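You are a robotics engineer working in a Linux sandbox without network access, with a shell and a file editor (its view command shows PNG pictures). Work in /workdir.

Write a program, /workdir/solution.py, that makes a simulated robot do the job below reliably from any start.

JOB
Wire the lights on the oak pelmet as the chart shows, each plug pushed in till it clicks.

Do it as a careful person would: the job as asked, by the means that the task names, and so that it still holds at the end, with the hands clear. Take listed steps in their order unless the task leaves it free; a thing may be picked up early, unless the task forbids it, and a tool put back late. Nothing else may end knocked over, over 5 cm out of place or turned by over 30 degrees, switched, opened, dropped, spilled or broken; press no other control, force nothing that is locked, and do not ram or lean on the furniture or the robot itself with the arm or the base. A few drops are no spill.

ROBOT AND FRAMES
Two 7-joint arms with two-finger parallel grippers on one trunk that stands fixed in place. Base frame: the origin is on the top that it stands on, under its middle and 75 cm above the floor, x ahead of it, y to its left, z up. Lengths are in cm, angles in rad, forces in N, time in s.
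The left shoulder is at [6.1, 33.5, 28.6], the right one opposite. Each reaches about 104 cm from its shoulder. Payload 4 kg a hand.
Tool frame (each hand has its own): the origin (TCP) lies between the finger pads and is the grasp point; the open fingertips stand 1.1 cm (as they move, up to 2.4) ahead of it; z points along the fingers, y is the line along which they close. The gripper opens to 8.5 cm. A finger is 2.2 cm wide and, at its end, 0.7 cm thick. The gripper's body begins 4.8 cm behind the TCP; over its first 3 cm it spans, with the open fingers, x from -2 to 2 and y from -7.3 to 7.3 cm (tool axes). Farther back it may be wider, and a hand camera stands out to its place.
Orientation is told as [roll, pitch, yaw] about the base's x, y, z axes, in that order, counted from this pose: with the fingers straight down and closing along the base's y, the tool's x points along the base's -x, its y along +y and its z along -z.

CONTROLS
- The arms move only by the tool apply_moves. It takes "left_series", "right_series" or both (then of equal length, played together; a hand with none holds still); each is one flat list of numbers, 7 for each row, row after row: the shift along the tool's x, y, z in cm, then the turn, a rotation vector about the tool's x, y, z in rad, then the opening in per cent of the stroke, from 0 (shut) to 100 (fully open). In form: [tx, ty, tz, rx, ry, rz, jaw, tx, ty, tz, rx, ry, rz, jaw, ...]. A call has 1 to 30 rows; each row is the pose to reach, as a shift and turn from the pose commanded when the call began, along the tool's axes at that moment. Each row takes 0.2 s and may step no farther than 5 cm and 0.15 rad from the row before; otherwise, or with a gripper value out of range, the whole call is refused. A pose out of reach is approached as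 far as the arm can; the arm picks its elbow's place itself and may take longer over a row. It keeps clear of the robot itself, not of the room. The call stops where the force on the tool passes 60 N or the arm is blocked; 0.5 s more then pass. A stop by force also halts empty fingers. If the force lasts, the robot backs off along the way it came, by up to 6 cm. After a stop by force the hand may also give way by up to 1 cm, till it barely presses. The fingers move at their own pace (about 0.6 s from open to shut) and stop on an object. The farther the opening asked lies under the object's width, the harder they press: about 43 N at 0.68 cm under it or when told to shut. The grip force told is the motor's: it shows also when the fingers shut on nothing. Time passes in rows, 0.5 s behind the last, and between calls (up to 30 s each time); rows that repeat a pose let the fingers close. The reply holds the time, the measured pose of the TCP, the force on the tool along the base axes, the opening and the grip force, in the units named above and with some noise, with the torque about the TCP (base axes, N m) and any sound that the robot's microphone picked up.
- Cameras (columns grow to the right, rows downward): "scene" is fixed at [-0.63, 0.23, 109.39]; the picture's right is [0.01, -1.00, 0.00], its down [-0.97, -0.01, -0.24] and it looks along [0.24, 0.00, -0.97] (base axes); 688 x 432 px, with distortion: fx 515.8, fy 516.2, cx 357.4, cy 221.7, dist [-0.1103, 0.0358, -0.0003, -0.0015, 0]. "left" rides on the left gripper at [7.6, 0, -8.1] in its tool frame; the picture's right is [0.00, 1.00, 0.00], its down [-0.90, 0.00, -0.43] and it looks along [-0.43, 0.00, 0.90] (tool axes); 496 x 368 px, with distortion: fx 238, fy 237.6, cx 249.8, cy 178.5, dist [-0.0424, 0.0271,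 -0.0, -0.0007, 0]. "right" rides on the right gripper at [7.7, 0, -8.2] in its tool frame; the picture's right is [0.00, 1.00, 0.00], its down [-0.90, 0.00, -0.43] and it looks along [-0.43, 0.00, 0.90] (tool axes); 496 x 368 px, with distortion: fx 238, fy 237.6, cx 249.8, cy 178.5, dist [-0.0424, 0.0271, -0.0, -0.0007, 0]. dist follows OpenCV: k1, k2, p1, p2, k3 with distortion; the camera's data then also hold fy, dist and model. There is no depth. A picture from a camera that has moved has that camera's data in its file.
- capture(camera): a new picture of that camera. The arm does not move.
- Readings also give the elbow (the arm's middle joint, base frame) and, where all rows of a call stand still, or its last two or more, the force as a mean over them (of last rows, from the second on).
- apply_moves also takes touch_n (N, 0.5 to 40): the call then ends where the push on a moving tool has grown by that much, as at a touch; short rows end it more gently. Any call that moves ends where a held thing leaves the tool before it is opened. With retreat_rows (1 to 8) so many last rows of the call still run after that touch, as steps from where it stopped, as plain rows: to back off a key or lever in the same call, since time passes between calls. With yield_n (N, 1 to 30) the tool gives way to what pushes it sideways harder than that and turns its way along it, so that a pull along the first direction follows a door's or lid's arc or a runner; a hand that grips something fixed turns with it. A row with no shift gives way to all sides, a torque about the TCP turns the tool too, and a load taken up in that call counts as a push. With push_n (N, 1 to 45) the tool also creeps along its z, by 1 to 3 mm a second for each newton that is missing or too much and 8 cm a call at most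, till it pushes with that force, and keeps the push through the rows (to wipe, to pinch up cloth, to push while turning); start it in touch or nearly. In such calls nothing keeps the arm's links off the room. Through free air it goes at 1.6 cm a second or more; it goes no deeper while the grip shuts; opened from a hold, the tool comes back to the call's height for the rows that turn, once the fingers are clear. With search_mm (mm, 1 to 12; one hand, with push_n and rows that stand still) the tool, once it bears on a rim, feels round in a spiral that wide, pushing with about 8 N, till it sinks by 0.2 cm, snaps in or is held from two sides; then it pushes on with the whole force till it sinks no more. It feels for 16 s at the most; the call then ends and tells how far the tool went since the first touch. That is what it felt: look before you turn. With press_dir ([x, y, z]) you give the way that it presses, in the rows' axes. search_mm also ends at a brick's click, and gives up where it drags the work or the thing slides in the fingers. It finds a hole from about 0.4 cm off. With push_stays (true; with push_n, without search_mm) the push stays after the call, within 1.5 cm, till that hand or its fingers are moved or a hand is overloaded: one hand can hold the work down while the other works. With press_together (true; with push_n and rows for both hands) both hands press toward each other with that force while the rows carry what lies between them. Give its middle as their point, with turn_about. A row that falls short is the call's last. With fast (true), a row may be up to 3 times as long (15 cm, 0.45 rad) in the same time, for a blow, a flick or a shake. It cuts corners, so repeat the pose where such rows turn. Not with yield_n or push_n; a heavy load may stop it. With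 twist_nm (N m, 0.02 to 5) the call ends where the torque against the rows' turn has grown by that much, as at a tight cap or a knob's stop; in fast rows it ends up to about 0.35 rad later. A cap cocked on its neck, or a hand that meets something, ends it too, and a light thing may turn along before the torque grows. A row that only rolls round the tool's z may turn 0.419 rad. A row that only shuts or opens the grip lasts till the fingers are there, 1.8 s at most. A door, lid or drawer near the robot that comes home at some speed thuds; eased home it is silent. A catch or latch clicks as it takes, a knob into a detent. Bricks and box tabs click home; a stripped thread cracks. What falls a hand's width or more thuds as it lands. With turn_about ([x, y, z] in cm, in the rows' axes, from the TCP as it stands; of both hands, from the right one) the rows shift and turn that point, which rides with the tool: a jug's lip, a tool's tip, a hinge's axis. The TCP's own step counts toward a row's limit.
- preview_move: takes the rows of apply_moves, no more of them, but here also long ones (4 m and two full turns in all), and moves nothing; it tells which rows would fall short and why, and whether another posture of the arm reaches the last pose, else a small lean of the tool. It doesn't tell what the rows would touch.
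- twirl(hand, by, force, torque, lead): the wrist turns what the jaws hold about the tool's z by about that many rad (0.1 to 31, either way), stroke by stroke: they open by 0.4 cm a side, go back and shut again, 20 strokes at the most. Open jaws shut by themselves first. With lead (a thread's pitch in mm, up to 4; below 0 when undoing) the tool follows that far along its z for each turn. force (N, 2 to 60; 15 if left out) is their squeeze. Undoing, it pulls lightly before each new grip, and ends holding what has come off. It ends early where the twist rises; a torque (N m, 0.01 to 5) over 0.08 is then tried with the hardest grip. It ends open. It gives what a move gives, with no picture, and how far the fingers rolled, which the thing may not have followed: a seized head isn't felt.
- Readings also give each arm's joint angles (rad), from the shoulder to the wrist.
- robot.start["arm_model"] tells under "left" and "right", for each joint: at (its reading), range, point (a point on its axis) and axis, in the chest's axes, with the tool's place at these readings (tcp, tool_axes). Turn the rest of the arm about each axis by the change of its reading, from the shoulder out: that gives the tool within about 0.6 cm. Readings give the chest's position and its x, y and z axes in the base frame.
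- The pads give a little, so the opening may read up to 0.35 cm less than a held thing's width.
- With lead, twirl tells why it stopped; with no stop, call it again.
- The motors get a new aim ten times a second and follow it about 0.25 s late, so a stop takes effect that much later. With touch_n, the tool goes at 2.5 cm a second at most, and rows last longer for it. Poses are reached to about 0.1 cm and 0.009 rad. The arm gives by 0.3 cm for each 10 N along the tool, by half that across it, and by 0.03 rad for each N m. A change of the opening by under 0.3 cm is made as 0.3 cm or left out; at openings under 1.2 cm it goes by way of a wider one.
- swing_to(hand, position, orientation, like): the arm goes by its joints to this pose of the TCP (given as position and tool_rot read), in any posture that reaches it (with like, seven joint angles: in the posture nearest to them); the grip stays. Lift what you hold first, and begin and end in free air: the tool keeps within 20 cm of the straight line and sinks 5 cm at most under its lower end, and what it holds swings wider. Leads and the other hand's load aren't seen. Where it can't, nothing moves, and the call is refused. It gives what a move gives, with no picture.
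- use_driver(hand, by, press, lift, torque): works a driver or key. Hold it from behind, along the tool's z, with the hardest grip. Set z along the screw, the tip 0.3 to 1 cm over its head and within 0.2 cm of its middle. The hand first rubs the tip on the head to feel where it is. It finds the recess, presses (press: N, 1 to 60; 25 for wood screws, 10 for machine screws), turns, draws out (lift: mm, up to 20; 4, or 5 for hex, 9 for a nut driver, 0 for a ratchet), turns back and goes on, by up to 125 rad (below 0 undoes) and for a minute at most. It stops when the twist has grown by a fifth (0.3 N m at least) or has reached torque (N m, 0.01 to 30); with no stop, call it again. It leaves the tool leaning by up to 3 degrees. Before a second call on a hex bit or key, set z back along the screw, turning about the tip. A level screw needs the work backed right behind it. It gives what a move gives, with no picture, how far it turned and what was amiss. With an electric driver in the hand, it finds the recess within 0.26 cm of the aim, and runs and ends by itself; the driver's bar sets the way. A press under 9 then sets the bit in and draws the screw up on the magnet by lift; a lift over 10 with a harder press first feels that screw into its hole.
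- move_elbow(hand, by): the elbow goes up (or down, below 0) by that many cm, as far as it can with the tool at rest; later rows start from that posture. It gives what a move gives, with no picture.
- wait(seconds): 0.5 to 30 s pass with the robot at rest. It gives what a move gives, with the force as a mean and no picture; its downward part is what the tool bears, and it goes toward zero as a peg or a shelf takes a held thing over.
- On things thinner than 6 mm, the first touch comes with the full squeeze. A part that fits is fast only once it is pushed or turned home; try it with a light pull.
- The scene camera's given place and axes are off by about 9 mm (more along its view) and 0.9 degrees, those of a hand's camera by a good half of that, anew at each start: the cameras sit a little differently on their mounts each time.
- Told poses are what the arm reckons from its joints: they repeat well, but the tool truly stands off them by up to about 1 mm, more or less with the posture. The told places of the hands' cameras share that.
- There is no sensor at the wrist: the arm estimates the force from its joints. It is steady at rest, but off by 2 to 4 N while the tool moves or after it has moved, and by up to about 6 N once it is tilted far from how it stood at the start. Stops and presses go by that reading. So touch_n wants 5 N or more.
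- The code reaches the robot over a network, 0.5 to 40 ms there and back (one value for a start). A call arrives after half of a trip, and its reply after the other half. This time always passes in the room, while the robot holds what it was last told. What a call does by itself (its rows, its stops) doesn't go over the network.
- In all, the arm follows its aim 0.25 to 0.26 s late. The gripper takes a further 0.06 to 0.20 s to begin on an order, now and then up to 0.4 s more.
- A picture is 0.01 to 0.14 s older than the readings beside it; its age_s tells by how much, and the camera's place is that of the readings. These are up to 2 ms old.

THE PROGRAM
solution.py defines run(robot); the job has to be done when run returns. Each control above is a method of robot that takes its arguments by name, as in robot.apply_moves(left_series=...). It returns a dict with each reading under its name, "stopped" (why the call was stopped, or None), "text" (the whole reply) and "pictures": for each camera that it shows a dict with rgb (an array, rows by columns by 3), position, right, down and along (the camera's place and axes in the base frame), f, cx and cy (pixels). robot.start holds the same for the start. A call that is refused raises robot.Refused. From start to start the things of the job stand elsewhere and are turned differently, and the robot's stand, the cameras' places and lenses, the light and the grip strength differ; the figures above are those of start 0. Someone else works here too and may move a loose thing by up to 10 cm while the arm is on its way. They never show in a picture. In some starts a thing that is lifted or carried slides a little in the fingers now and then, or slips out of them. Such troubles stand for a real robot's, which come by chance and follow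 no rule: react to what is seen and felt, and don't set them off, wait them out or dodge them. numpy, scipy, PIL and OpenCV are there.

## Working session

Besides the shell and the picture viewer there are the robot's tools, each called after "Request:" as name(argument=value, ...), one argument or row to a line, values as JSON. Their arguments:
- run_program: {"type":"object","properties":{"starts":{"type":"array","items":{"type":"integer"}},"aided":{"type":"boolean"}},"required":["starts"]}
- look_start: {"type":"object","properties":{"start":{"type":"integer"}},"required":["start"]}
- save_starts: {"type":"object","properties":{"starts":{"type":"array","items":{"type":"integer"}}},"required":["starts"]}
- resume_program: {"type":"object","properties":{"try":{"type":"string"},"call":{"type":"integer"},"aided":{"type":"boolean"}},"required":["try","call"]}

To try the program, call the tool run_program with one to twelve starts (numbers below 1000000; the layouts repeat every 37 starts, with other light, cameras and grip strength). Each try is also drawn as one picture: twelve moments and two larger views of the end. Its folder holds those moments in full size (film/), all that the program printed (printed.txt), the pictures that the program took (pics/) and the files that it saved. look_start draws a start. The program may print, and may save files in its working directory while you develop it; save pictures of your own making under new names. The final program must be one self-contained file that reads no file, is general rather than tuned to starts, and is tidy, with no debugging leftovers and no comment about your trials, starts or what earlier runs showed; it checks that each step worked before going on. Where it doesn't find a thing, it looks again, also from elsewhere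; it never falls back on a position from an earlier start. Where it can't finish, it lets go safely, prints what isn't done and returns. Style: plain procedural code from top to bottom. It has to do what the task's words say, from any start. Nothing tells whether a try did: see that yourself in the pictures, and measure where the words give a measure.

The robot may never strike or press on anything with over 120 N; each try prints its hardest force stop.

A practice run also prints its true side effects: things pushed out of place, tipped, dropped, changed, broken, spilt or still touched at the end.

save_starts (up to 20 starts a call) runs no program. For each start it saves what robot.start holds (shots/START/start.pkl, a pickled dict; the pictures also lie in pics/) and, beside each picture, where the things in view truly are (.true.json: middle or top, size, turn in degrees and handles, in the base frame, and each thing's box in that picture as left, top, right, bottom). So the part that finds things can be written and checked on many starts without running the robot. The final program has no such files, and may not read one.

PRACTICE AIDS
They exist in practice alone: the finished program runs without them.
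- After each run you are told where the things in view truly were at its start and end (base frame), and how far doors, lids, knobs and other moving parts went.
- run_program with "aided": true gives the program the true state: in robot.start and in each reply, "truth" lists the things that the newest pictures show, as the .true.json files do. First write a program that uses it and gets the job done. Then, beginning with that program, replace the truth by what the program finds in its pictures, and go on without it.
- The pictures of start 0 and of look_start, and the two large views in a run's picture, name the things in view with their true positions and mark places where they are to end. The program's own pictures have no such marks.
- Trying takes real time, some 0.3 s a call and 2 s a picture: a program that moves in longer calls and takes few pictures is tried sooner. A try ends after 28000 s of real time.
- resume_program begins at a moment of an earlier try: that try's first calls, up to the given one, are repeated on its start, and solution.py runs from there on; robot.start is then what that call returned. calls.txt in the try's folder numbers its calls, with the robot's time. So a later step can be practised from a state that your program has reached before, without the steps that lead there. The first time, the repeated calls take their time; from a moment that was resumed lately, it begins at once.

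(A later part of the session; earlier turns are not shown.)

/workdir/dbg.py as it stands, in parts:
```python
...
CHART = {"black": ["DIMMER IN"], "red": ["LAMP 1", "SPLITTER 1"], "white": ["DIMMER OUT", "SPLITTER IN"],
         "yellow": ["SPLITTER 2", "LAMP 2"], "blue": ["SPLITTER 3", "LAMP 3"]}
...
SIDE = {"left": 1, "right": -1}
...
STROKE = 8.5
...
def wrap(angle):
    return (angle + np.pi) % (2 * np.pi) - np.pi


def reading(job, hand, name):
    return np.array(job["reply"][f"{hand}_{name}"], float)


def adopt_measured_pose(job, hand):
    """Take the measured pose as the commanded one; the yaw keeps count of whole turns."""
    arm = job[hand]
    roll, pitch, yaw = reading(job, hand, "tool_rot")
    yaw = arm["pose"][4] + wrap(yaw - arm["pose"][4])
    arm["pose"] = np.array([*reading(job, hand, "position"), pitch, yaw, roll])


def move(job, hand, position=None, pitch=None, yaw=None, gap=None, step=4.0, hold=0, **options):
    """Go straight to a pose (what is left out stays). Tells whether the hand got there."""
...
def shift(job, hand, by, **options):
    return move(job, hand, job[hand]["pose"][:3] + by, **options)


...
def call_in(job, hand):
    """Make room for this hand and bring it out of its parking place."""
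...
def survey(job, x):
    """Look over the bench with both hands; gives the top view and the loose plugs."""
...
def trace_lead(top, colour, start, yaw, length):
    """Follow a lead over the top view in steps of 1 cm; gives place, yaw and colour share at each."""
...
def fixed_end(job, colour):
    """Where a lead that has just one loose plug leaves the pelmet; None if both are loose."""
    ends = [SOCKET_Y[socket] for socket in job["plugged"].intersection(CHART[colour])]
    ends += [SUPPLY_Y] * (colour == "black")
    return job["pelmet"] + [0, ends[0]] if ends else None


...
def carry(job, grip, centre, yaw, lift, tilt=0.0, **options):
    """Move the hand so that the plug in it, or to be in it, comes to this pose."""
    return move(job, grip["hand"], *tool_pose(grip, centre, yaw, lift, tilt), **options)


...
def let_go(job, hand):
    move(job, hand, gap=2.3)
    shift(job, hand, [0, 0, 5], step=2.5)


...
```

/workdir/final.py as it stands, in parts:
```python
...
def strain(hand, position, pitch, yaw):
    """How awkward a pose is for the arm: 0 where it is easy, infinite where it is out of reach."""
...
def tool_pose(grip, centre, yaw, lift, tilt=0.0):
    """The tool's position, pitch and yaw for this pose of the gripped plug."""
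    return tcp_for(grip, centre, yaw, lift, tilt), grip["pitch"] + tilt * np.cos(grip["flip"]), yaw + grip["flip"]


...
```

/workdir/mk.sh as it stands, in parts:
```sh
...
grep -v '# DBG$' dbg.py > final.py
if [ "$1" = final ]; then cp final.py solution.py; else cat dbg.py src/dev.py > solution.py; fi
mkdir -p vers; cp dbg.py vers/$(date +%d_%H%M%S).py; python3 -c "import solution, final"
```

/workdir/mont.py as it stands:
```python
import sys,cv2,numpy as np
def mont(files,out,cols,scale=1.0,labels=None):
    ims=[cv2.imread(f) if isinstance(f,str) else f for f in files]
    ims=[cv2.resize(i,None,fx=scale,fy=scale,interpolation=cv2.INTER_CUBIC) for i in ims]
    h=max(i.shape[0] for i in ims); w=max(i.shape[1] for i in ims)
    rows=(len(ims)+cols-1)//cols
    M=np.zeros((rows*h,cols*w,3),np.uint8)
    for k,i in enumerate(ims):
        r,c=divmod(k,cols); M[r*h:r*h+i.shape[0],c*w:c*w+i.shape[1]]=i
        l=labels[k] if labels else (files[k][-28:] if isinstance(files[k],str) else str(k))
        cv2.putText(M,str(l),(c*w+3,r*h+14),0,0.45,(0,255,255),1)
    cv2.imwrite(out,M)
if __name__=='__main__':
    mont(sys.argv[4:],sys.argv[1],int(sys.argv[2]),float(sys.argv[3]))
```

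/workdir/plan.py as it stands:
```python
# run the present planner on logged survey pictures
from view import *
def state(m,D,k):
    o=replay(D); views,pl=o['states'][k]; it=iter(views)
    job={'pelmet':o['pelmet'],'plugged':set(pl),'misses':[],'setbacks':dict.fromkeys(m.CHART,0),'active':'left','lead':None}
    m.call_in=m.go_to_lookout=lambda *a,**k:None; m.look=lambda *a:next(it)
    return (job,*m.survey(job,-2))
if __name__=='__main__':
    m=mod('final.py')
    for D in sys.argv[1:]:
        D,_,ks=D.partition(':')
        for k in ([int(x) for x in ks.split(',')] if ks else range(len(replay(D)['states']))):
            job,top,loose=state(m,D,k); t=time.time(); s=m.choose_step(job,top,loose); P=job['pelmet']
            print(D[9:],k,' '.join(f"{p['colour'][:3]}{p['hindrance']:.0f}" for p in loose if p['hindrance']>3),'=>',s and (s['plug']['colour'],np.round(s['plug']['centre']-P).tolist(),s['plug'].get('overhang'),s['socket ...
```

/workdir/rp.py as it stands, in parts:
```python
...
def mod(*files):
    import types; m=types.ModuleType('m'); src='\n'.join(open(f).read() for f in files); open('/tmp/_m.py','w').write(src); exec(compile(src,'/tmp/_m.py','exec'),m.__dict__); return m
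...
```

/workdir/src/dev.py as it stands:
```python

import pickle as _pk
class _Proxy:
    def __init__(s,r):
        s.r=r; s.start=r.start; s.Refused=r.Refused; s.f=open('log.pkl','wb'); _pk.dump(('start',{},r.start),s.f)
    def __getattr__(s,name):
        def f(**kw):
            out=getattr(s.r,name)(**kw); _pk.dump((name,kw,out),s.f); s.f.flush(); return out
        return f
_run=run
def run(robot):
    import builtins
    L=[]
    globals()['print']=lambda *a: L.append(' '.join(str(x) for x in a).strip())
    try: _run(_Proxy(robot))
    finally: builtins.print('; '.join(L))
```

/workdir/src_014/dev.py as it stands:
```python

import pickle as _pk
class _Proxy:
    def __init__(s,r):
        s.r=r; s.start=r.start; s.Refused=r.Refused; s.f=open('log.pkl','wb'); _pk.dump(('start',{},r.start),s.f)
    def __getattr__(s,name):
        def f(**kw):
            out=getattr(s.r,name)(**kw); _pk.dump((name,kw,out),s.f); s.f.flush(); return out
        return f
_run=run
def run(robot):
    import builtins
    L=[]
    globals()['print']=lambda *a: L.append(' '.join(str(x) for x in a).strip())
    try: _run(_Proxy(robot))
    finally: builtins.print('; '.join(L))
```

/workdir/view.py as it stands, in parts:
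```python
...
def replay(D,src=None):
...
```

Request:
run_program(
  starts=[213,217,208,206,191,187,201,212,214,215,200,190],
)

```text
start 213: the program ran to its end; ended at 570 s after 384 calls; force stops 0; side effects: none; picture: runs/023_start213/film.png
truly, at the start (base frame, cm): black lead middle [29.9, 26.3, 0.7]; black plug middle [34.8, 23.1, 0.7], turned -85.0 degrees; red lead middle [24.7, 1.3, 0.3]; red plug middle [31.3, 7.1, 0.7], turned -76.0 degrees; red plug middle [33.3, -0.7, 0.7], turned -76.0 degrees; white lead middle [17.0, -6.9, 0.3]; white plug middle [23.6, 2.6, 0.7], turned -75.0 degrees; white plug middle [27.4, -11.9, 0.7], turned -75.0 degrees; blue lead middle [19.1, -31.5, 0.3]; blue plug middle [28.4, -22.9, 0.7], turned -89.0 degrees; blue plug middle [28.6, -39.9, 0.7], turned -90.0 degrees; yellow lead middle [21.4, -42.1, 0.3]; yellow plug middle [27.7, -36.1, 0.7], turned -74.0 degrees; yellow plug middle [29.9, -43.8, 0.7], turned -74.0 degrees; note clip middle [42.6, -50.0, 3.4], turned -90.0 degrees; note clip middle [42.6, -55.0, 3.4], turned -90.0 degrees
truly, at the end (base frame, cm): black lead middle [31.3, 23.5, 1.5]; black plug middle [38.1, 19.3, 3.1], turned -89.0 degrees; red lead middle [30.6, -2.4, 1.9]; red plug middle [38.1, 2.5, 3.1], turned -90.0 degrees; red plug middle [38.1, -7.3, 3.1], turned -90.0 degrees; white lead middle [30.0, 5.8, 1.9]; white plug middle [38.1, 15.7, 3.1], turned -89.0 degrees; white plug middle [38.1, -3.9, 3.1], turned -90.0 degrees; blue lead middle [31.8, -28.3, 1.4]; blue plug middle [38.0, -14.1, 3.1], turned -89.0 degrees; blue plug middle [38.0, -42.5, 3.1], turned -90.0 degrees; yellow lead middle [30.8, -15.7, 1.5]; yellow plug middle [38.1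, -10.7, 3.1], turned -90.0 degrees; yellow plug middle [38.1, -20.5, 3.1], turned -90.0 degrees; coin cup middle [32.1, -58.7, 2.7], turned -92.0 degrees; coin cup middle [23.5, -58.7, 2.7], turned -87.0 degrees
DIN l; white aside l; L1 l; S1 l; DOUT l; SIN l; blue aside r; S3 r; L2 r^; S2 l; L3 r; Done: all nine plugs are seen to be home.

start 217: the program ran to its end; ended at 592 s after 406 calls; force stops 0; side effects: none; picture: runs/023_start217/film.png
truly, at the start (base frame, cm): black lead middle [28.8, 32.2, 0.7]; black plug middle [31.3, 28.0, 0.7], turned -90.0 degrees; red lead middle [23.4, 15.5, 0.3]; red plug middle [30.8, 20.1, 0.7], turned -85.0 degrees; red plug middle [31.5, 12.2, 0.7], turned -85.0 degrees; white lead middle [19.9, 2.1, 0.3]; white plug middle [31.1, 5.3, 0.7], turned -115.0 degrees; white plug middle [24.9, -8.4, 0.7], turned -114.0 degrees; blue lead middle [16.8, -27.5, 0.3]; blue plug middle [27.2, -20.4, 0.7], turned -98.0 degrees; blue plug middle [24.9, -37.2, 0.7], turned -98.0 degrees; yellow lead middle [27.4, -35.1, 0.3]; yellow plug middle [35.1, -30.2, 0.7], turned -89.0 degrees; yellow plug middle [35.3, -38.2, 0.7], turned -89.0 degrees; note clip middle [42.6, -45.0, 3.4], turned -90.0 degrees; note clip middle [42.6, -50.0, 3.4], turned -90.0 degrees
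truly, at the end (base frame, cm): black lead middle [31.4, 28.6, 1.6]; black plug middle [38.1, 24.3, 3.1], turned -90.0 degrees; red lead middle [30.6, 2.6, 1.9]; red plug middle [38.1, 7.5, 3.1], turned -90.0 degrees; red plug middle [38.1, -2.3, 3.1], turned -90.0 degrees; white lead middle [30.0, 10.9, 1.9]; white plug middle [38.1, 20.7, 3.1], turned -90.0 degrees; white plug middle [38.1, 1.1, 3.1], turned -90.0 degrees; blue lead middle [31.7, -23.3, 1.8]; blue plug middle [38.1, -9.1, 3.1], turned -89.0 degrees; blue plug middle [38.1, -37.5, 3.1], turned -90.0 degrees; yellow lead middle [30.5, -11.2, 2.2]; yellow plug middle [38.1, -5.7, 3.1], turned -90.0 degrees; yellow plug middle [38.1, -15.5, 3.1], turned -90.0 degrees; coin cup middle [32.1, -60.9, 2.7], turned -89.0 degrees; coin cup middle [32.1, -53.7, 2.7], turned -92.0 degrees
red aside l; DIN l; white aside l; S1 l; L1 l; DOUT l; SIN r; blue aside r; S2 r; S3 r; L2 r; L3 r; Done: all nine plugs are seen to be home.

start 208: the program ran to its end; ended at 614 s after 386 calls; force stops 0; side effects: none; picture: runs/023_start208/film.png
truly, at the start (base frame, cm): black lead middle [28.9, 30.0, 0.7]; black plug middle [31.7, 24.3, 0.7], turned -91.0 degrees; red lead middle [18.6, 16.7, 0.3]; red plug middle [25.4, 22.1, 0.7], turned -79.0 degrees; red plug middle [27.0, 14.3, 0.7], turned -79.0 degrees; white lead middle [17.6, -13.6, 0.3]; white plug middle [24.4, -4.2, 0.7], turned -76.0 degrees; white plug middle [27.9, -18.7, 0.7], turned -77.0 degrees; blue lead middle [21.3, -13.5, 0.4]; blue plug middle [34.7, -14.0, 0.7], turned -130.0 degrees; yellow lead middle [24.8, -27.0, 0.3]; yellow plug middle [33.5, -26.1, 0.7], turned -111.0 degrees; yellow plug middle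 [30.6, -33.5, 0.7], turned -111.0 degrees; note clip middle [42.6, -45.0, 3.4], turned -90.0 degrees; note clip middle [42.6, -50.0, 3.4], turned -90.0 degrees; upstand sample middle [73.0, -35.0, 12.5], turned -180.0 degrees
truly, at the end (base frame, cm): black lead middle [31.3, 28.7, 1.5]; black plug middle [38.1, 24.3, 3.1], turned -90.0 degrees; red lead middle [30.5, 2.6, 1.8]; red plug middle [38.0, 7.5, 3.1], turned -90.0 degrees; white lead middle [30.2, 10.9, 1.4]; white plug middle [38.1, 20.7, 3.0], turned -90.0 degrees; blue lead middle [31.7, -23.3, 1.9]; blue plug middle [38.1, -9.1, 3.1], turned -90.0 degrees; blue plug middle [38.1, -37.5, 3.1], turned -90.0 degrees; yellow lead middle [30.5, -10.6, 2.3]; yellow plug middle [38.1, -15.5, 3.2], turned -90.0 degrees; coin cup middle [32.1, -60.9, 2.7], turned -89.0 degrees; coin cup middle [32.1, -53.7, 2.7], turned -92.0 degrees; coin cup middle [23.5, -60.9, 2.7], turned -90.0 degrees; coin cup middle [23.5, -53.7, 2.7], turned -87.0 degrees; brass edge pull middle [40.9, -60.7, 2.3], turned -90.0 degrees
red aside r; DIN l; S1 l; L1 l; DOUT l^; SIN r; S3 r; blue aside l; S2 r; L2 r; L3 r; Done: all nine plugs are seen to be home.

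start 206: the program ran to its end; ended at 651 s after 416 calls; force stops 0; side effects: none; picture: runs/023_start206/film.png
truly, at the start (base frame, cm): black lead middle [24.5, 41.7, 0.7]; black plug middle [28.5, 37.4, 0.7], turned -93.0 degrees; red lead middle [15.1, 25.3, 0.3]; red plug middle [20.6, 32.0, 0.7], turned -67.0 degrees; red plug middle [23.8, 24.7, 0.7], turned -67.0 degrees; white lead middle [15.6, 5.3, 0.3]; white plug middle [17.8, 16.7, 0.7], turned -52.0 degrees; white plug middle [27.2, 5.0, 0.7], turned -52.0 degrees; blue lead middle [11.7, -16.4, 0.3]; blue plug middle [21.5, -8.5, 0.7], turned -93.0 degrees; blue plug middle [20.5, -25.4, 0.7], turned -93.0 degrees; yellow lead middle [20.8, -22.0, 0.3]; yellow plug middle [26.1, -14.6, 0.7], turned -69.0 degrees; yellow plug middle [29.0, -22.1, 0.7], turned -69.0 degrees; sealant gun middle [67.5, -4.0, 12.6], turned -180.0 degrees; upstand sample middle [68.0, -25.0, 12.5], turned -180.0 degrees
truly, at the end (base frame, cm): black lead middle [26.3, 38.5, 1.5]; black plug middle [33.1, 34.3, 3.1], turned -90.0 degrees; red lead middle [25.5, 12.6, 2.2]; red plug middle [33.1, 17.5, 3.1], turned -90.0 degrees; red plug middle [33.1, 7.7, 3.1], turned -90.0 degrees; white lead middle [25.1, 20.9, 1.5]; white plug middle [33.1, 30.7, 3.1], turned -91.0 degrees; white plug middle [33.1, 11.1, 3.1], turned -90.0 degrees; blue lead middle [21.9, -8.8, 0.7]; blue plug middle [33.1, 0.9, 3.1], turned -90.0 degrees; blue plug middle [22.5, -26.2, 0.7], turned -164.0 degrees; yellow lead middle [25.7, -1.4, 1.9]; yellow plug middle [33.0, 4.3, 3.1], turned -90.0 degrees; yellow plug middle [33.1, -5.5, 3.1], turned -90.0 degrees; brass edge pull middle [35.9, -50.7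, 2.3], turned -90.0 degrees; coin cup middle [27.1, -50.9, 2.7], turned -89.0 degrees
DIN l; SIN l; S1 r; L1 r; DOUT l; blue aside l; S2 l; S3 l; L2 l; gap 0.0; blue cable l!; gap 0.65; blue cable l!; gap 0.0; blue cable l!; gap 0.0; blue cable l!; gap 0.0; blue cable l!; blue cable l; Not done: the blue plug is not in LAMP 3.

start 191: the program ran to its end; ended at 616 s after 373 calls; force stops 0; side effects: none; picture: runs/023_start191/film.png
truly, at the start (base frame, cm): black lead middle [28.9, 45.6, 0.7]; black plug middle [31.9, 40.3, 0.7], turned -93.0 degrees; red lead middle [18.7, 33.4, 0.3]; red plug middle [27.4, 33.4, 0.7], turned -117.0 degrees; red plug middle [23.8, 26.3, 0.7], turned -117.0 degrees; white lead middle [15.3, 7.3, 0.3]; white plug middle [22.3, 16.5, 0.7], turned -77.0 degrees; white plug middle [25.6, 1.9, 0.7], turned -77.0 degrees; blue lead middle [17.6, -13.0, 0.3]; blue plug middle [27.7, -5.5, 0.7], turned -96.0 degrees; blue plug middle [26.0, -22.4, 0.7], turned -96.0 degrees; yellow lead middle [26.6, -20.5, 0.3]; yellow plug middle [34.7, -15.6, 0.7], turned -97.0 degrees; yellow plug middle [33.6, -23.5, 0.7], turned -98.0 degrees; wiring chart middle [63.1, 39.3, 12.1], turned -92.0 degrees; note clip middle [42.6, -30.0, 3.4], turned -90.0 degrees
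truly, at the end (base frame, cm): black lead middle [31.3, 43.6, 1.5]; black plug middle [38.0, 39.3, 3.1], turned -90.0 degrees; red lead middle [30.6, 17.6, 1.9]; red plug middle [38.1, 22.5, 3.1], turned -90.0 degrees; red plug middle [38.1, 12.7, 3.1], turned -90.0 degrees; white lead middle [30.0, 25.9, 1.9]; white plug middle [38.1, 35.7, 3.1], turned -90.0 degrees; white plug middle [38.1, 16.1, 3.1], turned -90.0 degrees; blue lead middle [31.9, -8.3, 1.4]; blue plug middle [38.1, 5.9, 3.1], turned -90.0 degrees; blue plug middle [38.1, -22.5, 3.0], turned -91.0 degrees; yellow lead middle [31.0, 2.7, 1.6]; yellow plug middle [38.0, 9.3, 3.1], turned -90.0 degrees; yellow plug middle [38.1, -0.5, 3.1], turned -90.0 degrees; cash drawer case middle [33.9, -66.5, 3.0], turned -90.0 degrees; coin cup middle [32.1, -45.9, 2.7], turned -89.0 degrees
truly, parts that move: sealant gun trigger slides from 0 (shut) to 22 (open) mm: -0 at the start, -0 to -0 on the way, -0 at the end
DIN l; S1 r; L1 l; DOUT l; SIN r; blue aside l; L2 r^; S2 l; L3 l^; S3 l; Done: all nine plugs are seen to be home.

start 187: the program ran to its end; ended at 665 s after 415 calls; force stops 0; side effects: none; picture: runs/023_start187/film.png
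truly, at the start (base frame, cm): black lead middle [28.6, 41.8, 0.7]; black plug middle [30.6, 37.5, 0.7], turned -86.0 degrees; red lead middle [26.0, 27.8, 0.3]; red plug middle [34.0, 31.3, 0.7], turned -94.0 degrees; red plug middle [33.5, 23.3, 0.7], turned -94.0 degrees; white lead middle [21.0, 10.5, 0.3]; white plug middle [30.4, 17.4, 0.7], turned -94.0 degrees; white plug middle [29.3, 2.4, 0.7], turned -94.0 degrees; blue lead middle [21.6, -14.5, 0.3]; blue plug middle [33.7, -11.1, 0.7], turned -117.0 degrees; blue plug middle [26.1, -26.3, 0.7], turned -117.0 degrees; yellow lead middle [26.9, -26.1, 0.3]; yellow plug middle [35.1, -23.1, 0.7], turned -98.0 degrees; yellow plug middle [34.0, -31.1, 0.7], turned -98.0 degrees; wiring chart middle [61.7, 34.2, 12.1], turned -91.0 degrees; sealant gun middle [72.5, -4.0, 12.6], turned -180.0 degrees
truly, at the end (base frame, cm): black lead middle [31.3, 38.7, 1.6]; black plug middle [38.1, 34.3, 3.1], turned -90.0 degrees; red lead middle [30.6, 12.6, 1.8]; red plug middle [38.1, 17.5, 3.1], turned -90.0 degrees; red plug middle [38.1, 7.7, 3.1], turned -90.0 degrees; white lead middle [30.0, 20.8, 1.9]; white plug middle [38.1, 30.7, 3.1], turned -90.0 degrees; white plug middle [38.1, 11.1, 3.1], turned -90.0 degrees; blue lead middle [31.7, -13.3, 1.8]; blue plug middle [38.0, 0.9, 3.1], turned -90.0 degrees; blue plug middle [38.1, -27.5, 3.0], turned -91.0 degrees; yellow lead middle [30.8, -0.5, 1.4]; yellow plug middle [38.1, 4.3, 3.1], turned -90.0 degrees; yellow plug middle [38.1, -5.5, 3.1], turned -90.0 degrees; coin cup middle [32.1, -50.9, 2.7], turned -89.0 degrees; coin cup middle [23.5, -50.9, 2.7], turned -90.0 degrees
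red aside l; DIN l; white aside r; S1 l; L1 l; SIN l; DOUT l; blue aside l; S2 r^; L2 r; L3 l^; S3 l; Done: all nine plugs are seen to be home.

start 201: the program ran to its end; ended at 614 s after 392 calls; force stops 0; side effects: none; picture: runs/023_start201/film.png
truly, at the start (base frame, cm): black lead middle [28.1, 31.5, 0.7]; black plug middle [29.1, 27.1, 0.7], turned -84.0 degrees; red lead middle [20.7, 18.4, 0.3]; red plug middle [29.3, 20.0, 0.7], turned -107.0 degrees; red plug middle [27.0, 12.3, 0.7], turned -107.0 degrees; white lead middle [22.3, -10.8, 0.3]; white plug middle [32.6, -5.6, 0.7], turned -104.0 degrees; white plug middle [29.1, -20.2, 0.7], turned -104.0 degrees; blue lead middle [18.0, -24.0, 0.3]; blue plug middle [21.0, -11.8, 0.7], turned -56.0 degrees; blue plug middle [30.5, -25.9, 0.7], turned -56.0 degrees; yellow lead middle [22.9, -38.0, 0.3]; yellow plug middle [29.4, -32.2, 0.7], turned -76.0 degrees; yellow plug middle [31.3, -40.0, 0.7], turned -76.0 degrees; wiring chart middle [62.7, 24.5, 12.1], turned -87.0 degrees; note clip middle [42.6, -45.0, 3.4], turned -90.0 degrees
truly, at the end (base frame, cm): black lead middle [31.3, 28.8, 1.6]; black plug middle [38.0, 24.3, 3.1], turned -90.0 degrees; red lead middle [30.6, 2.6, 1.8]; red plug middle [38.1, 7.5, 3.1], turned -90.0 degrees; red plug middle [38.1, -2.3, 3.1], turned -90.0 degrees; white lead middle [30.2, 10.9, 1.5]; white plug middle [38.1, 20.7, 3.1], turned -90.0 degrees; white plug middle [38.1, 1.1, 3.1], turned -89.0 degrees; blue lead middle [31.7, -23.3, 2.2]; blue plug middle [38.1, -9.1, 3.1], turned -90.0 degrees; blue plug middle [38.1, -37.5, 3.1], turned -90.0 degrees; yellow lead middle [30.8, -10.5, 1.5]; yellow plug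 middle [38.1, -5.7, 3.1], turned -90.0 degrees; yellow plug middle [38.1, -15.5, 3.2], turned -90.0 degrees; coin cup middle [32.1, -60.9, 2.7], turned -89.0 degrees; coin cup middle [32.1, -53.7, 2.7], turned -92.0 degrees
DIN l; white aside l; S1 l; L1 l; blue aside l; DOUT r^; SIN r; S2 r^; L2 l; S3 l; L3 r; Done: all nine plugs are seen to be home.

start 212: the program ran to its end; ended at 608 s after 379 calls; force stops 0; side effects: none; picture: runs/023_start212/film.png
truly, at the start (base frame, cm): black lead middle [29.5, 38.8, 0.7]; black plug middle [33.4, 33.5, 0.7], turned -83.0 degrees; red lead middle [26.4, 25.2, 0.3]; red plug middle [33.8, 29.8, 0.7], turned -86.0 degrees; red plug middle [34.4, 21.8, 0.7], turned -86.0 degrees; white lead middle [22.6, -4.3, 0.3]; white plug middle [29.5, 5.0, 0.7], turned -78.0 degrees; white plug middle [32.9, -9.6, 0.7], turned -77.0 degrees; blue lead middle [13.8, -10.1, 0.4]; blue plug middle [26.0, -6.8, 0.7], turned -118.0 degrees; blue plug middle [18.0, -22.2, 0.7], turned -119.0 degrees; yellow lead middle [25.6, -19.9, 0.3]; yellow plug middle [34.0, -17.6, 0.7], turned -103.0 degrees; yellow plug middle [32.3, -25.4, 0.7], turned -103.0 degrees; wiring chart middle [63.5, 35.1, 12.1], turned -90.0 degrees; note clip middle [42.6, -35.0, 3.4], turned -90.0 degrees
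truly, at the end (base frame, cm): black lead middle [31.3, 38.6, 1.5]; black plug middle [38.1, 34.3, 3.1], turned -90.0 degrees; red lead middle [30.6, 12.6, 1.8]; red plug middle [38.0, 17.5, 3.1], turned -90.0 degrees; red plug middle [38.1, 7.7, 3.1], turned -90.0 degrees; white lead middle [30.2, 20.9, 1.5]; white plug middle [38.1, 30.7, 3.1], turned -89.0 degrees; white plug middle [38.1, 11.1, 3.1], turned -90.0 degrees; blue lead middle [31.7, -13.3, 2.0]; blue plug middle [38.1, 0.9, 3.1], turned -90.0 degrees; blue plug middle [38.1, -27.5, 3.1], turned -91.0 degrees; yellow lead middle [30.6, -0.6, 1.8]; yellow plug middle [38.1, 4.3, 3.1], turned -90.0 degrees; yellow plug middle [38.1, -5.5, 3.1], turned -90.0 degrees; coin cup middle [32.1, -50.9, 2.7], turned -89.0 degrees; coin cup middle [23.5, -50.9, 2.7], turned -90.0 degrees
DIN l; S1 l; L1 l; blue aside l; DOUT l^; SIN r; S2 r; L2 l; L3 r^; S3 l; Done: all nine plugs are seen to be home.

start 214: the program ran to its end; ended at 614 s after 380 calls; force stops 0; side effects: none; picture: runs/023_start214/film.png
truly, at the start (base frame, cm): black lead middle [29.0, 32.9, 0.7]; black plug middle [31.5, 28.3, 0.7], turned -98.0 degrees; red lead middle [19.0, 15.5, 0.3]; red plug middle [26.9, 19.0, 0.7], turned -93.0 degrees; red plug middle [26.5, 11.0, 0.7], turned -93.0 degrees; white lead middle [15.6, -7.0, 0.3]; white plug middle [24.4, 0.6, 0.7], turned -89.0 degrees; white plug middle [24.6, -14.4, 0.7], turned -89.0 degrees; blue lead middle [17.5, -28.2, 0.4]; blue plug middle [25.8, -18.6, 0.7], turned -82.0 degrees; blue plug middle [27.8, -35.5, 0.7], turned -84.0 degrees; yellow lead middle [23.1, -35.0, 0.3]; yellow plug middle [31.1, -31.5, 0.7], turned -94.0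 degrees; yellow plug middle [30.6, -39.5, 0.7], turned -93.0 degrees; note clip middle [42.6, -45.0, 3.4], turned -90.0 degrees; note clip middle [42.6, -50.0, 3.4], turned -90.0 degrees
truly, at the end (base frame, cm): black lead middle [31.4, 28.6, 1.5]; black plug middle [38.1, 24.3, 3.1], turned -90.0 degrees; red lead middle [30.5, 2.6, 1.9]; red plug middle [38.1, 7.5, 3.1], turned -90.0 degrees; red plug middle [38.1, -2.3, 3.1], turned -90.0 degrees; white lead middle [30.0, 10.9, 1.9]; white plug middle [38.1, 20.7, 3.1], turned -90.0 degrees; white plug middle [38.1, 1.1, 3.1], turned -90.0 degrees; blue lead middle [32.0, -23.4, 1.4]; blue plug middle [38.1, -9.1, 3.1], turned -90.0 degrees; blue plug middle [38.1, -37.5, 3.1], turned -90.0 degrees; yellow lead middle [30.8, -10.7, 1.5]; yellow plug middle [38.1, -5.7, 3.1], turned -90.0 degrees; yellow plug middle [38.1, -15.5, 3.1], turned -90.0 degrees; coin cup middle [32.1, -60.9, 2.7], turned -89.0 degrees; coin cup middle [32.1, -53.7, 2.7], turned -92.0 degrees
DIN l; S1 l; L1 l; DOUT l; SIN r; blue aside r; L2 r^; S2 l; L3 r^; S3 l; Done: all nine plugs are seen to be home.

start 215: the program ran to its end; ended at 663 s after 412 calls; force stops 0; side effects: none; picture: runs/023_start215/film.png
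truly, at the start (base frame, cm): black lead middle [24.0, 30.1, 0.7]; black plug middle [27.2, 24.6, 0.7], turned -93.0 degrees; red lead middle [13.3, 18.1, 0.3]; red plug middle [22.0, 18.2, 0.7], turned -117.0 degrees; red plug middle [18.4, 11.0, 0.7], turned -117.0 degrees; white lead middle [16.5, -6.3, 0.3]; white plug middle [27.8, -3.8, 0.7], turned -118.0 degrees; white plug middle [20.8, -17.0, 0.7], turned -118.0 degrees; blue lead middle [20.6, -22.9, 0.3]; blue plug middle [30.0, -19.7, 0.7], turned -103.0 degrees; blue plug middle [26.2, -36.2, 0.7], turned -103.0 degrees; yellow lead middle [21.4, -36.3, 0.3]; yellow plug middle [28.8, -31.8, 0.7], turned -86.0 degrees; yellow plug middle [29.3, -39.8, 0.7], turned -86.0 degrees; wiring chart middle [55.8, 24.2, 12.1], turned -88.0 degrees; note clip middle [37.6, -45.0, 3.4], turned -90.0 degrees
truly, at the end (base frame, cm): black lead middle [26.4, 28.5, 1.6]; black plug middle [33.1, 24.3, 3.1], turned -90.0 degrees; red lead middle [25.6, 2.6, 1.7]; red plug middle [33.1, 7.5, 3.1], turned -90.0 degrees; red plug middle [33.1, -2.3, 3.1], turned -90.0 degrees; white lead middle [25.1, 10.9, 1.5]; white plug middle [33.0, 20.7, 3.1], turned -90.0 degrees; white plug middle [33.1, 1.1, 3.0], turned -90.0 degrees; blue lead middle [26.9, -22.6, 1.7]; blue plug middle [33.1, -9.1, 3.1], turned -90.0 degrees; blue plug middle [33.1, -37.5, 3.0], turned -90.0 degrees; yellow lead middle [25.7, -10.7, 1.5]; yellow plug middle [33.0, -5.7, 3.1], turned -90.0 degrees; yellow plug middle [33.1, -15.5, 3.1], turned -90.0 degrees; note clip middle [37.6, -55.0, 3.4], turned -90.0 degrees; brass edge pull middle [35.9, -60.7, 2.3], turned -90.0 degrees
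DIN l; white aside l; S1 l; L1 l; DOUT l^; SIN l; blue aside r; S3 r; S2 r^; gap 1.72; L2 l!; off; L2 l; L3 r; Done: all nine plugs are seen to be home.

start 200: the program ran to its end; ended at 538 s after 371 calls; force stops 0; side effects: none; picture: runs/023_start200/film.png
truly, at the start (base frame, cm): black lead middle [24.6, 36.5, 0.7]; black plug middle [28.7, 31.9, 0.7], turned -96.0 degrees; red lead middle [9.4, 19.1, 0.3]; red plug middle [16.2, 24.8, 0.7], turned -77.0 degrees; red plug middle [17.9, 16.9, 0.7], turned -77.0 degrees; white lead middle [21.2, 10.0, 0.3]; white plug middle [30.1, 17.5, 0.7], turned -90.0 degrees; white plug middle [30.0, 2.5, 0.7], turned -90.0 degrees; blue lead middle [11.9, -16.3, 0.3]; blue plug middle [21.0, -7.6, 0.7], turned -89.0 degrees; blue plug middle [21.4, -24.6, 0.7], turned -89.0 degrees; yellow lead middle [21.0, -26.1, 0.3]; yellow plug middle [29.7, -25.2, 0.7], turned -112.0 degrees; yellow plug middle [26.8, -32.6, 0.7], turned -112.0 degrees; sealant gun middle [67.5, -9.0, 12.6], turned 180.0 degrees; wiring chart middle [57.0, 29.5, 12.1], turned -90.0 degrees
truly, at the end (base frame, cm): black lead middle [26.4, 33.5, 1.5]; black plug middle [33.1, 29.3, 3.1], turned -90.0 degrees; red lead middle [25.5, 7.6, 2.2]; red plug middle [33.1, 12.5, 3.1], turned -90.0 degrees; red plug middle [33.1, 2.7, 3.1], turned -90.0 degrees; white lead middle [25.1, 15.9, 1.4]; white plug middle [33.1, 25.7, 3.1], turned -90.0 degrees; white plug middle [33.0, 6.1, 3.0], turned -90.0 degrees; blue lead middle [26.9, -18.2, 1.4]; blue plug middle [33.1, -4.1, 3.1], turned -90.0 degrees; blue plug middle [33.1, -32.5, 3.1], turned -90.0 degrees; yellow lead middle [25.7, -5.7, 1.4]; yellow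 plug middle [33.1, -0.7, 3.1], turned -90.0 degrees; yellow plug middle [33.0, -10.5, 3.1], turned -90.0 degrees; brass edge pull middle [35.9, -55.7, 2.3], turned -90.0 degrees; coin cup middle [27.1, -55.9, 2.7], turned -89.0 degrees
DIN l; SIN l; S1 r; L1 r; DOUT l; S3 l; blue aside l; L2 r^; S2 l; L3 r; Done: all nine plugs are seen to be home.

start 190: the program ran to its end; ended at 550 s after 376 calls; force stops 0; side effects: none; picture: runs/023_start190/film.png
truly, at the start (base frame, cm): black lead middle [24.2, 34.0, 0.7]; black plug middle [27.6, 27.8, 0.7], turned -91.0 degrees; red lead middle [12.5, 20.9, 0.3]; red plug middle [20.6, 24.0, 0.7], turned -96.0 degrees; red plug middle [19.8, 16.1, 0.7], turned -96.0 degrees; white lead middle [18.6, 12.8, 0.3]; white plug middle [29.8, 15.7, 0.7], turned -115.0 degrees; white plug middle [23.4, 2.2, 0.7], turned -115.0 degrees; blue lead middle [17.3, -12.5, 0.3]; blue plug middle [28.4, -6.4, 0.7], turned -103.0 degrees; blue plug middle [24.4, -23.0, 0.7], turned -103.0 degrees; yellow lead middle [18.5, -34.5, 0.3]; yellow plug middle [24.9, -28.6, 0.7], turned -75.0 degrees; yellow plug middle [27.0, -36.4, 0.7], turned -75.0 degrees; sealant gun middle [67.5, -9.0, 12.6], turned 180.0 degrees; wiring chart middle [57.5, 29.5, 12.1], turned -90.0 degrees
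truly, at the end (base frame, cm): black lead middle [26.3, 33.7, 1.5]; black plug middle [33.1, 29.3, 3.1], turned -90.0 degrees; red lead middle [25.7, 7.6, 1.6]; red plug middle [33.1, 12.5, 3.1], turned -90.0 degrees; red plug middle [33.1, 2.7, 3.1], turned -90.0 degrees; white lead middle [25.1, 15.6, 1.4]; white plug middle [33.0, 25.7, 3.1], turned -90.0 degrees; white plug middle [33.1, 6.1, 3.1], turned -90.0 degrees; blue lead middle [26.7, -18.3, 1.8]; blue plug middle [33.1, -4.1, 3.1], turned -89.0 degrees; blue plug middle [33.1, -32.5, 3.1], turned -90.0 degrees; yellow lead middle [25.7, -5.7, 1.5]; yellow plug middle [33.1, -0.7, 3.1], turned -90.0 degrees; yellow plug middle [33.1, -10.5, 3.1], turned -90.0 degrees; brass edge pull middle [35.9, -55.7, 2.3], turned -90.0 degrees; coin cup middle [27.1, -55.9, 2.7], turned -89.0 degrees
truly, parts that move: sealant gun trigger slides from 0 (shut) to 22 (open) mm: -0 at the start, -0 to -0 on the way, -0 at the end
DIN l; SIN l; white aside r; S1 l^; L1 r; DOUT l; S3 l; S2 r^; L2 l; L3 r; Done: all nine plugs are seen to be home.
```

```bash
cd /workdir && (echo 023_start206 023_start215 | xargs -P2 -n1 python3 -c "
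import sys
from view import *
print(replay(sys.argv[1])['ev'])"); python3 view.py s 023_start206 5 17; python3 plan.py 023_start206:8,9,10,11,14
```

```text
[(73, 'DIN l'), (104, 'SIN l'), (135, 'S1 r'), (165, 'L1 r'), (197, 'DOUT l'), (218, 'blue aside l'), (251, 'S2 l'), (283, 'S3 l'), (318, 'L2 l'), (329, 'gap 0.0'), (331, 'blue cable l!'), (343, 'gap 0.65'), (345, 'blue cable l!'), (358, 'gap 0.0'), (360, 'blue cable l!'), (372, 'gap 0.0'), (374, 'blue cable l!'), (387, 'gap 0.0'), (389, 'blue cable l!'), (407, 'blue cable l'), (416, 'Not done: the blue plug is not in LAMP 3.')]
[(73, 'DIN l'), (94, 'white aside l'), (125, 'S1 l'), (155, 'L1 l'), (189, 'DOUT l^'), (219, 'SIN l'), (240, 'blue aside r'), (271, 'S3 r'), (305, 'S2 r^'), (320, 'gap 1.72'), (322, 'L2 l!'), (346, 'off'), (359, 'L2 l'), (390, 'L3 r'), (412, 'Done: all nine plugs are seen to be home.')]
206 8  => ('yellow', [-3.0, -12.0], None, 'LAMP 2', 'l', np.float64(0.0), 1, 0.0, 0, [-6.0, -12.0]) 0.0s
206 9  => ('blue', [-17.0, -33.0], 5, None, 'l', np.float64(0.22), 1, 0.0, 0, [-12.0, -33.0]) 1.0s
206 10  => ('blue', [-16.0, -34.0], 5, None, 'l', np.float64(0.15), 1, 0.0, 0, [-11.0, -34.0]) 0.9s
206 11  => ('blue', [-15.0, -34.0], 5, None, 'l', np.float64(0.22), 1, 0.0, 0, [-11.0, -34.0]) 1.0s
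206 14  => ('blue', [-17.0, -33.0], None, None, 'l', np.float64(0.22), 1, 0.0, 0, [-6.0, -26.0]) 0.5s
```

View /workdir/v/a.png

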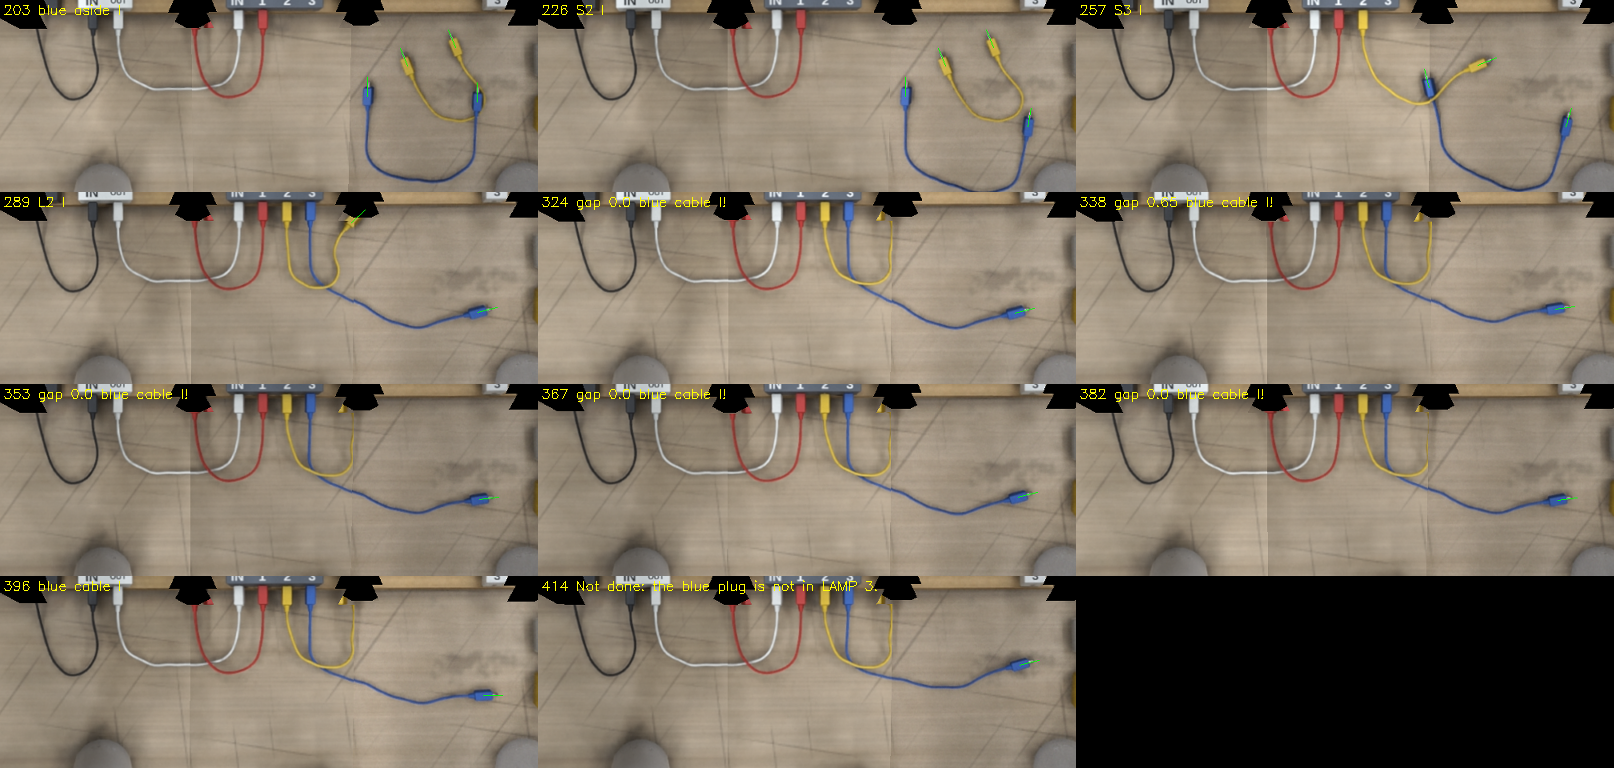

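```bash
cd /workdir && python3 view.py c 023_start206 324 332; python3 view.py c 023_start206 339 346;  python3 view.py c 023_start206 354 361; python3 view.py c 023_start206 397 408; echo; python3 view.py c 022_start133 133 146; python3 - <<'E'
from plan import *
m=mod('final.py'); job,top,loose=state(m,'023_start206',9); p=loose[0]; print(p,job['pelmet'])
for h in m.SIDE:
  for flip in (0,np.pi,-np.pi):
    print(h,round(flip),[round(float(m.strain(h,*m.tool_pose({'back':0.6,'clearance':0.2,'pitch':pt,'flip':flip},p['centre'],p['yaw'],0))),1) for pt in np.arange(-0.3,0.95,0.15)])
E
```

```text
324 cap right []
325 r [29.93, -57.99, 19.98] [0.0, 0.1, -0.8] F [-1, 0, 1] 8.53
326 l [18.12, -21.82, 13.51] [0.0, 0.22, 1.55] F [1, 0, 1] 8.53
327 l [18.09, -21.84, 9.6] [0.0, 0.22, 1.55] F [1, -1, 1] 3.17
328 l [18.1, -21.84, 2.68] [0.0, 0.22, 1.55] F [1, 1, 7] 3.17
329 l [17.93, -21.95, 2.74] [0.0, 0.23, 1.55] F [-2, 0, 7] 0.0
330 l [17.9, -21.95, 2.77] [0.0, 0.23, 1.55] F [0, 0, 2] 2.27
331 l [18.01, -21.77, 7.55] [0.0, 0.23, 1.55] F [0, -1, 1] 2.27
339 r [30.02, -58.04, 20.03] [-0.0, 0.1, -0.8] F [0, 2, -1] 8.53
340 l [18.29, -22.37, 13.35] [0.0, 0.14, 1.53] F [0, 0, 1] 8.53
341 l [18.35, -22.33, 9.38] [0.0, 0.15, 1.53] F [0, 1, 1] 2.77
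342 l [18.37, -22.38, 2.51] [0.0, 0.15, 1.53] F [0, -2, 2] 2.77
343 l [18.37, -22.37, 2.5] [0.0, 0.15, 1.53] F [1, -2, 2] 0.65
344 l [18.38, -22.37, 2.5] [0.0, 0.15, 1.53] F [1, -2, 2] 2.27
345 l [18.38, -22.42, 7.54] [0.0, 0.15, 1.53] F [0, 0, -1] 2.27
354 r [29.84, -58.17, 20.01] [0.01, 0.1, -0.79] F [0, 2, -1] 8.53
355 l [18.75, -22.18, 13.53] [0.0, 0.22, 1.69] F [0, 0, 1] 8.5
356 l [18.66, -22.16, 9.6] [0.0, 0.22, 1.68] F [1, -2, 2] 2.81
357 l [18.58, -22.2, 2.57] [0.0, 0.22, 1.68] F [1, -2, 2] 2.81
358 l [18.61, -22.29, 2.77] [-0.0, 0.23, 1.68] F [-2, 0, 6] 0.0
359 l [18.71, -22.31, 2.74] [-0.0, 0.23, 1.68] F [1, -2, 5] 2.3
360 l [18.51, -22.15, 7.55] [-0.0, 0.23, 1.68] F [0, -1, 1] 2.27
397 r [30.01, -57.95, 19.96] [-0.0, 0.1, -0.8] F [-2, 0, -1] 8.53
398 l [18.48, -20.77, 13.62] [-0.0, 0.22, 1.68] F [-1, 0, 2] 8.5
399 l [18.46, -20.68, 9.67] [0.0, 0.22, 1.68] F [0, 0, 1] 2.81
400 l [18.23, -20.7, 2.5] [-0.0, 0.23, 1.68] F [0, -1, 3] 2.81
401 l [18.25, -20.7, 2.63] [-0.0, 0.23, 1.68] F [0, 0, 2] 0.25
402 l [18.3, -20.7, 5.08] [-0.0, 0.23, 1.68] F [-1, -1, -1] 0.25
403 l [21.04, -20.73, 5.03] [-0.0, 0.22, 1.89] F [-2, -2, 1] 0.25
404 l [21.05, -20.74, 5.05] [-0.0, 0.22, 1.89] F [-2, -1, 1] 0.25
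405 l [21.09, -20.79, 2.62] [-0.0, 0.22, 1.89] F [0, 0, 3] 0.25
406 l [21.09, -20.78, 2.62] [-0.0, 0.22, 1.89] F [0, 0, 3] 2.3
407 l [21.11, -20.75, 7.66] [-0.0, 0.22, 1.89] F [-1, -1, 0] 2.3

133 l [30.0, 58.1, 19.98] [-0.0, 0.1, 0.8] F [0, -1, -1] 8.51
134 r [23.13, 19.1, 13.4] [0.0, -0.0, -1.19] F [0, -2, 1] 8.51
135 r [23.26, 19.04, 9.45] [0.0, -0.0, -1.19] F [-2, -1, 2] 2.43
136 r [23.21, 19.17, 2.37] [-0.0, 0.0, -1.19] F [-2, -1, 2] 2.43
137 r [23.26, 19.18, 2.42] [-0.0, 0.0, -1.2] F [-2, 0, 2] 0.29
138 r [23.26, 19.18, 4.9] [-0.0, 0.0, -1.2] F [-1, -1, 0] 0.29
139 r [21.74, 21.77, 4.97] [-0.0, 0.0, -1.25] F [-1, -1, 1] 0.29
140 r [21.75, 21.77, 5.0] [-0.0, 0.0, -1.25] F [-1, -1, 1] 0.29
141 r [21.69, 21.77, 2.46] [-0.0, 0.0, -1.25] F [-1, -2, 2] 0.29
142 r [21.61, 21.84, 2.44] [-0.0, 0.0, -1.25] F [-2, -2, 2] 2.27
143 r [21.64, 21.79, 7.44] [-0.0, 0.0, -1.25] F [0, 1, 0] 2.27
144 r [21.73, 21.75, 10.95] [-0.0, 0.0, -1.25] F [0, -1, 1] 2.27
145 r [21.69, 21.81, 11.03] [-0.0, 0.0, -1.25] F [-1, -1, 1] 2.27
{'colour': 'blue', 'centre': array([ 17.4789422 , -25.47622793]), 'yaw': np.float64(-1.3089969389957474), 'score': 0.9038675427436829} [34.4789422   6.14877207]
left 0 [inf, inf, inf, inf, inf, inf, inf, inf, inf]
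left 3 [inf, inf, inf, inf, inf, inf, inf, inf, inf]
left -3 [inf, inf, inf, inf, inf, inf, inf, inf, inf]
right 0 [inf, inf, inf, inf, inf, inf, inf, inf, inf]
right 3 [inf, inf, inf, inf, inf, inf, 0.5, inf, inf]
right -3 [inf, inf, inf, inf, inf, inf, inf, inf, inf]
```

```bash
cd /workdir && cat > mkexp.py <<'E'
# build solution.py = dbg + a body that starts from the logged state of a run
from view import *
D,call,body=sys.argv[1],int(sys.argv[2]),open(sys.argv[3]).read()
o=replay(D); mounts={v['hand']:np.array(v['mount']).tolist() for v in o['views'].values()}
k=max(i for i,s in enumerate(o['surveys']) if s[0]<=call)
pre=f'''
def run0(robot):
    job={{"robot":robot,"reply":robot.start,"heard":"","plugged":{o['states'][k][1]!r},"misses":[],"lead":None,"setbacks":dict.fromkeys(CHART,0),"pelmet":np.array({o['pelmet'].tolist()}),"active":"left"}}
    for hand in SIDE:
        job[hand]={{"pose":np.zeros(6),"gap":STROKE,"parked":False,"mount":np.array({mounts!r}[hand])}}
        adopt_measured_pose(job,hand)
    return job
'''
open('solution.py','w').write(open('dbg.py').read()+pre+body+open('src/dev.py').read())
E
cat > /tmp/body1.py <<'E'
def run(robot):
    job=run0(robot)
    for rep in range(3):
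      for pitch,cl in ((0.22,0.05),(0.22,-0.15),(0.45,0.05),(0.45,-0.15),(0.0,0.05),(0.0,-0.15),(0.1,-0.05)):
        top,loose=survey(job,-2)
        path=trace_lead(top,'blue',fixed_end(job,'blue')-[7.35,0],np.pi,30)
        place,yaw,_=path[16+rep]
        best=None
        for flip in (0,np.pi,-np.pi):
          for hand in SIDE:
            g={'hand':hand,'flip':flip,'pitch':pitch,'skew':0.0,'clearance':cl,'back':0.0}
            y=wrap(yaw+1.25)-1.25
            s=strain(hand,*tool_pose(g,place,y,0))+strain(hand,*tool_pose(g,place,y,7))
            if s<np.inf and (best is None or s<best[0]): best=(s,g,y)
        if best is None: print(pitch,'none'); continue
        _,g,y=best; hand=g['hand']; call_in(job,hand)
        carry(job,g,place,y,11); carry(job,g,place,y,7,gap=2.4,hold=3); adopt_measured_pose(job,hand)
        carry(job,g,place,y,0,step=0.5,touch_n=7)
        a=reading(job,hand,'position')[2],reading(job,hand,'contact_force')[2]
        move(job,hand,gap=0.0)
        b=reading(job,hand,'position')[2],reading(job,hand,'contact_force')[2],reading(job,hand,'finger_gap')
        shift(job,hand,[0,0,1]); c=reading(job,hand,'finger_gap'); shift(job,hand,[0,0,-0.8])
        print(f"p{pitch} c{cl} {hand[0]}{round(g['flip'])} z{a[0]:.2f} F{a[1]:.0f} > z{b[0]:.2f} F{b[1]:.0f} gap{b[2]:.2f} {c:.2f}")
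        let_go(job,hand)
E
python3 mkexp.py 023_start206 324 /tmp/body1.py; python3 -c "import solution"
```

```text
(no output)
```

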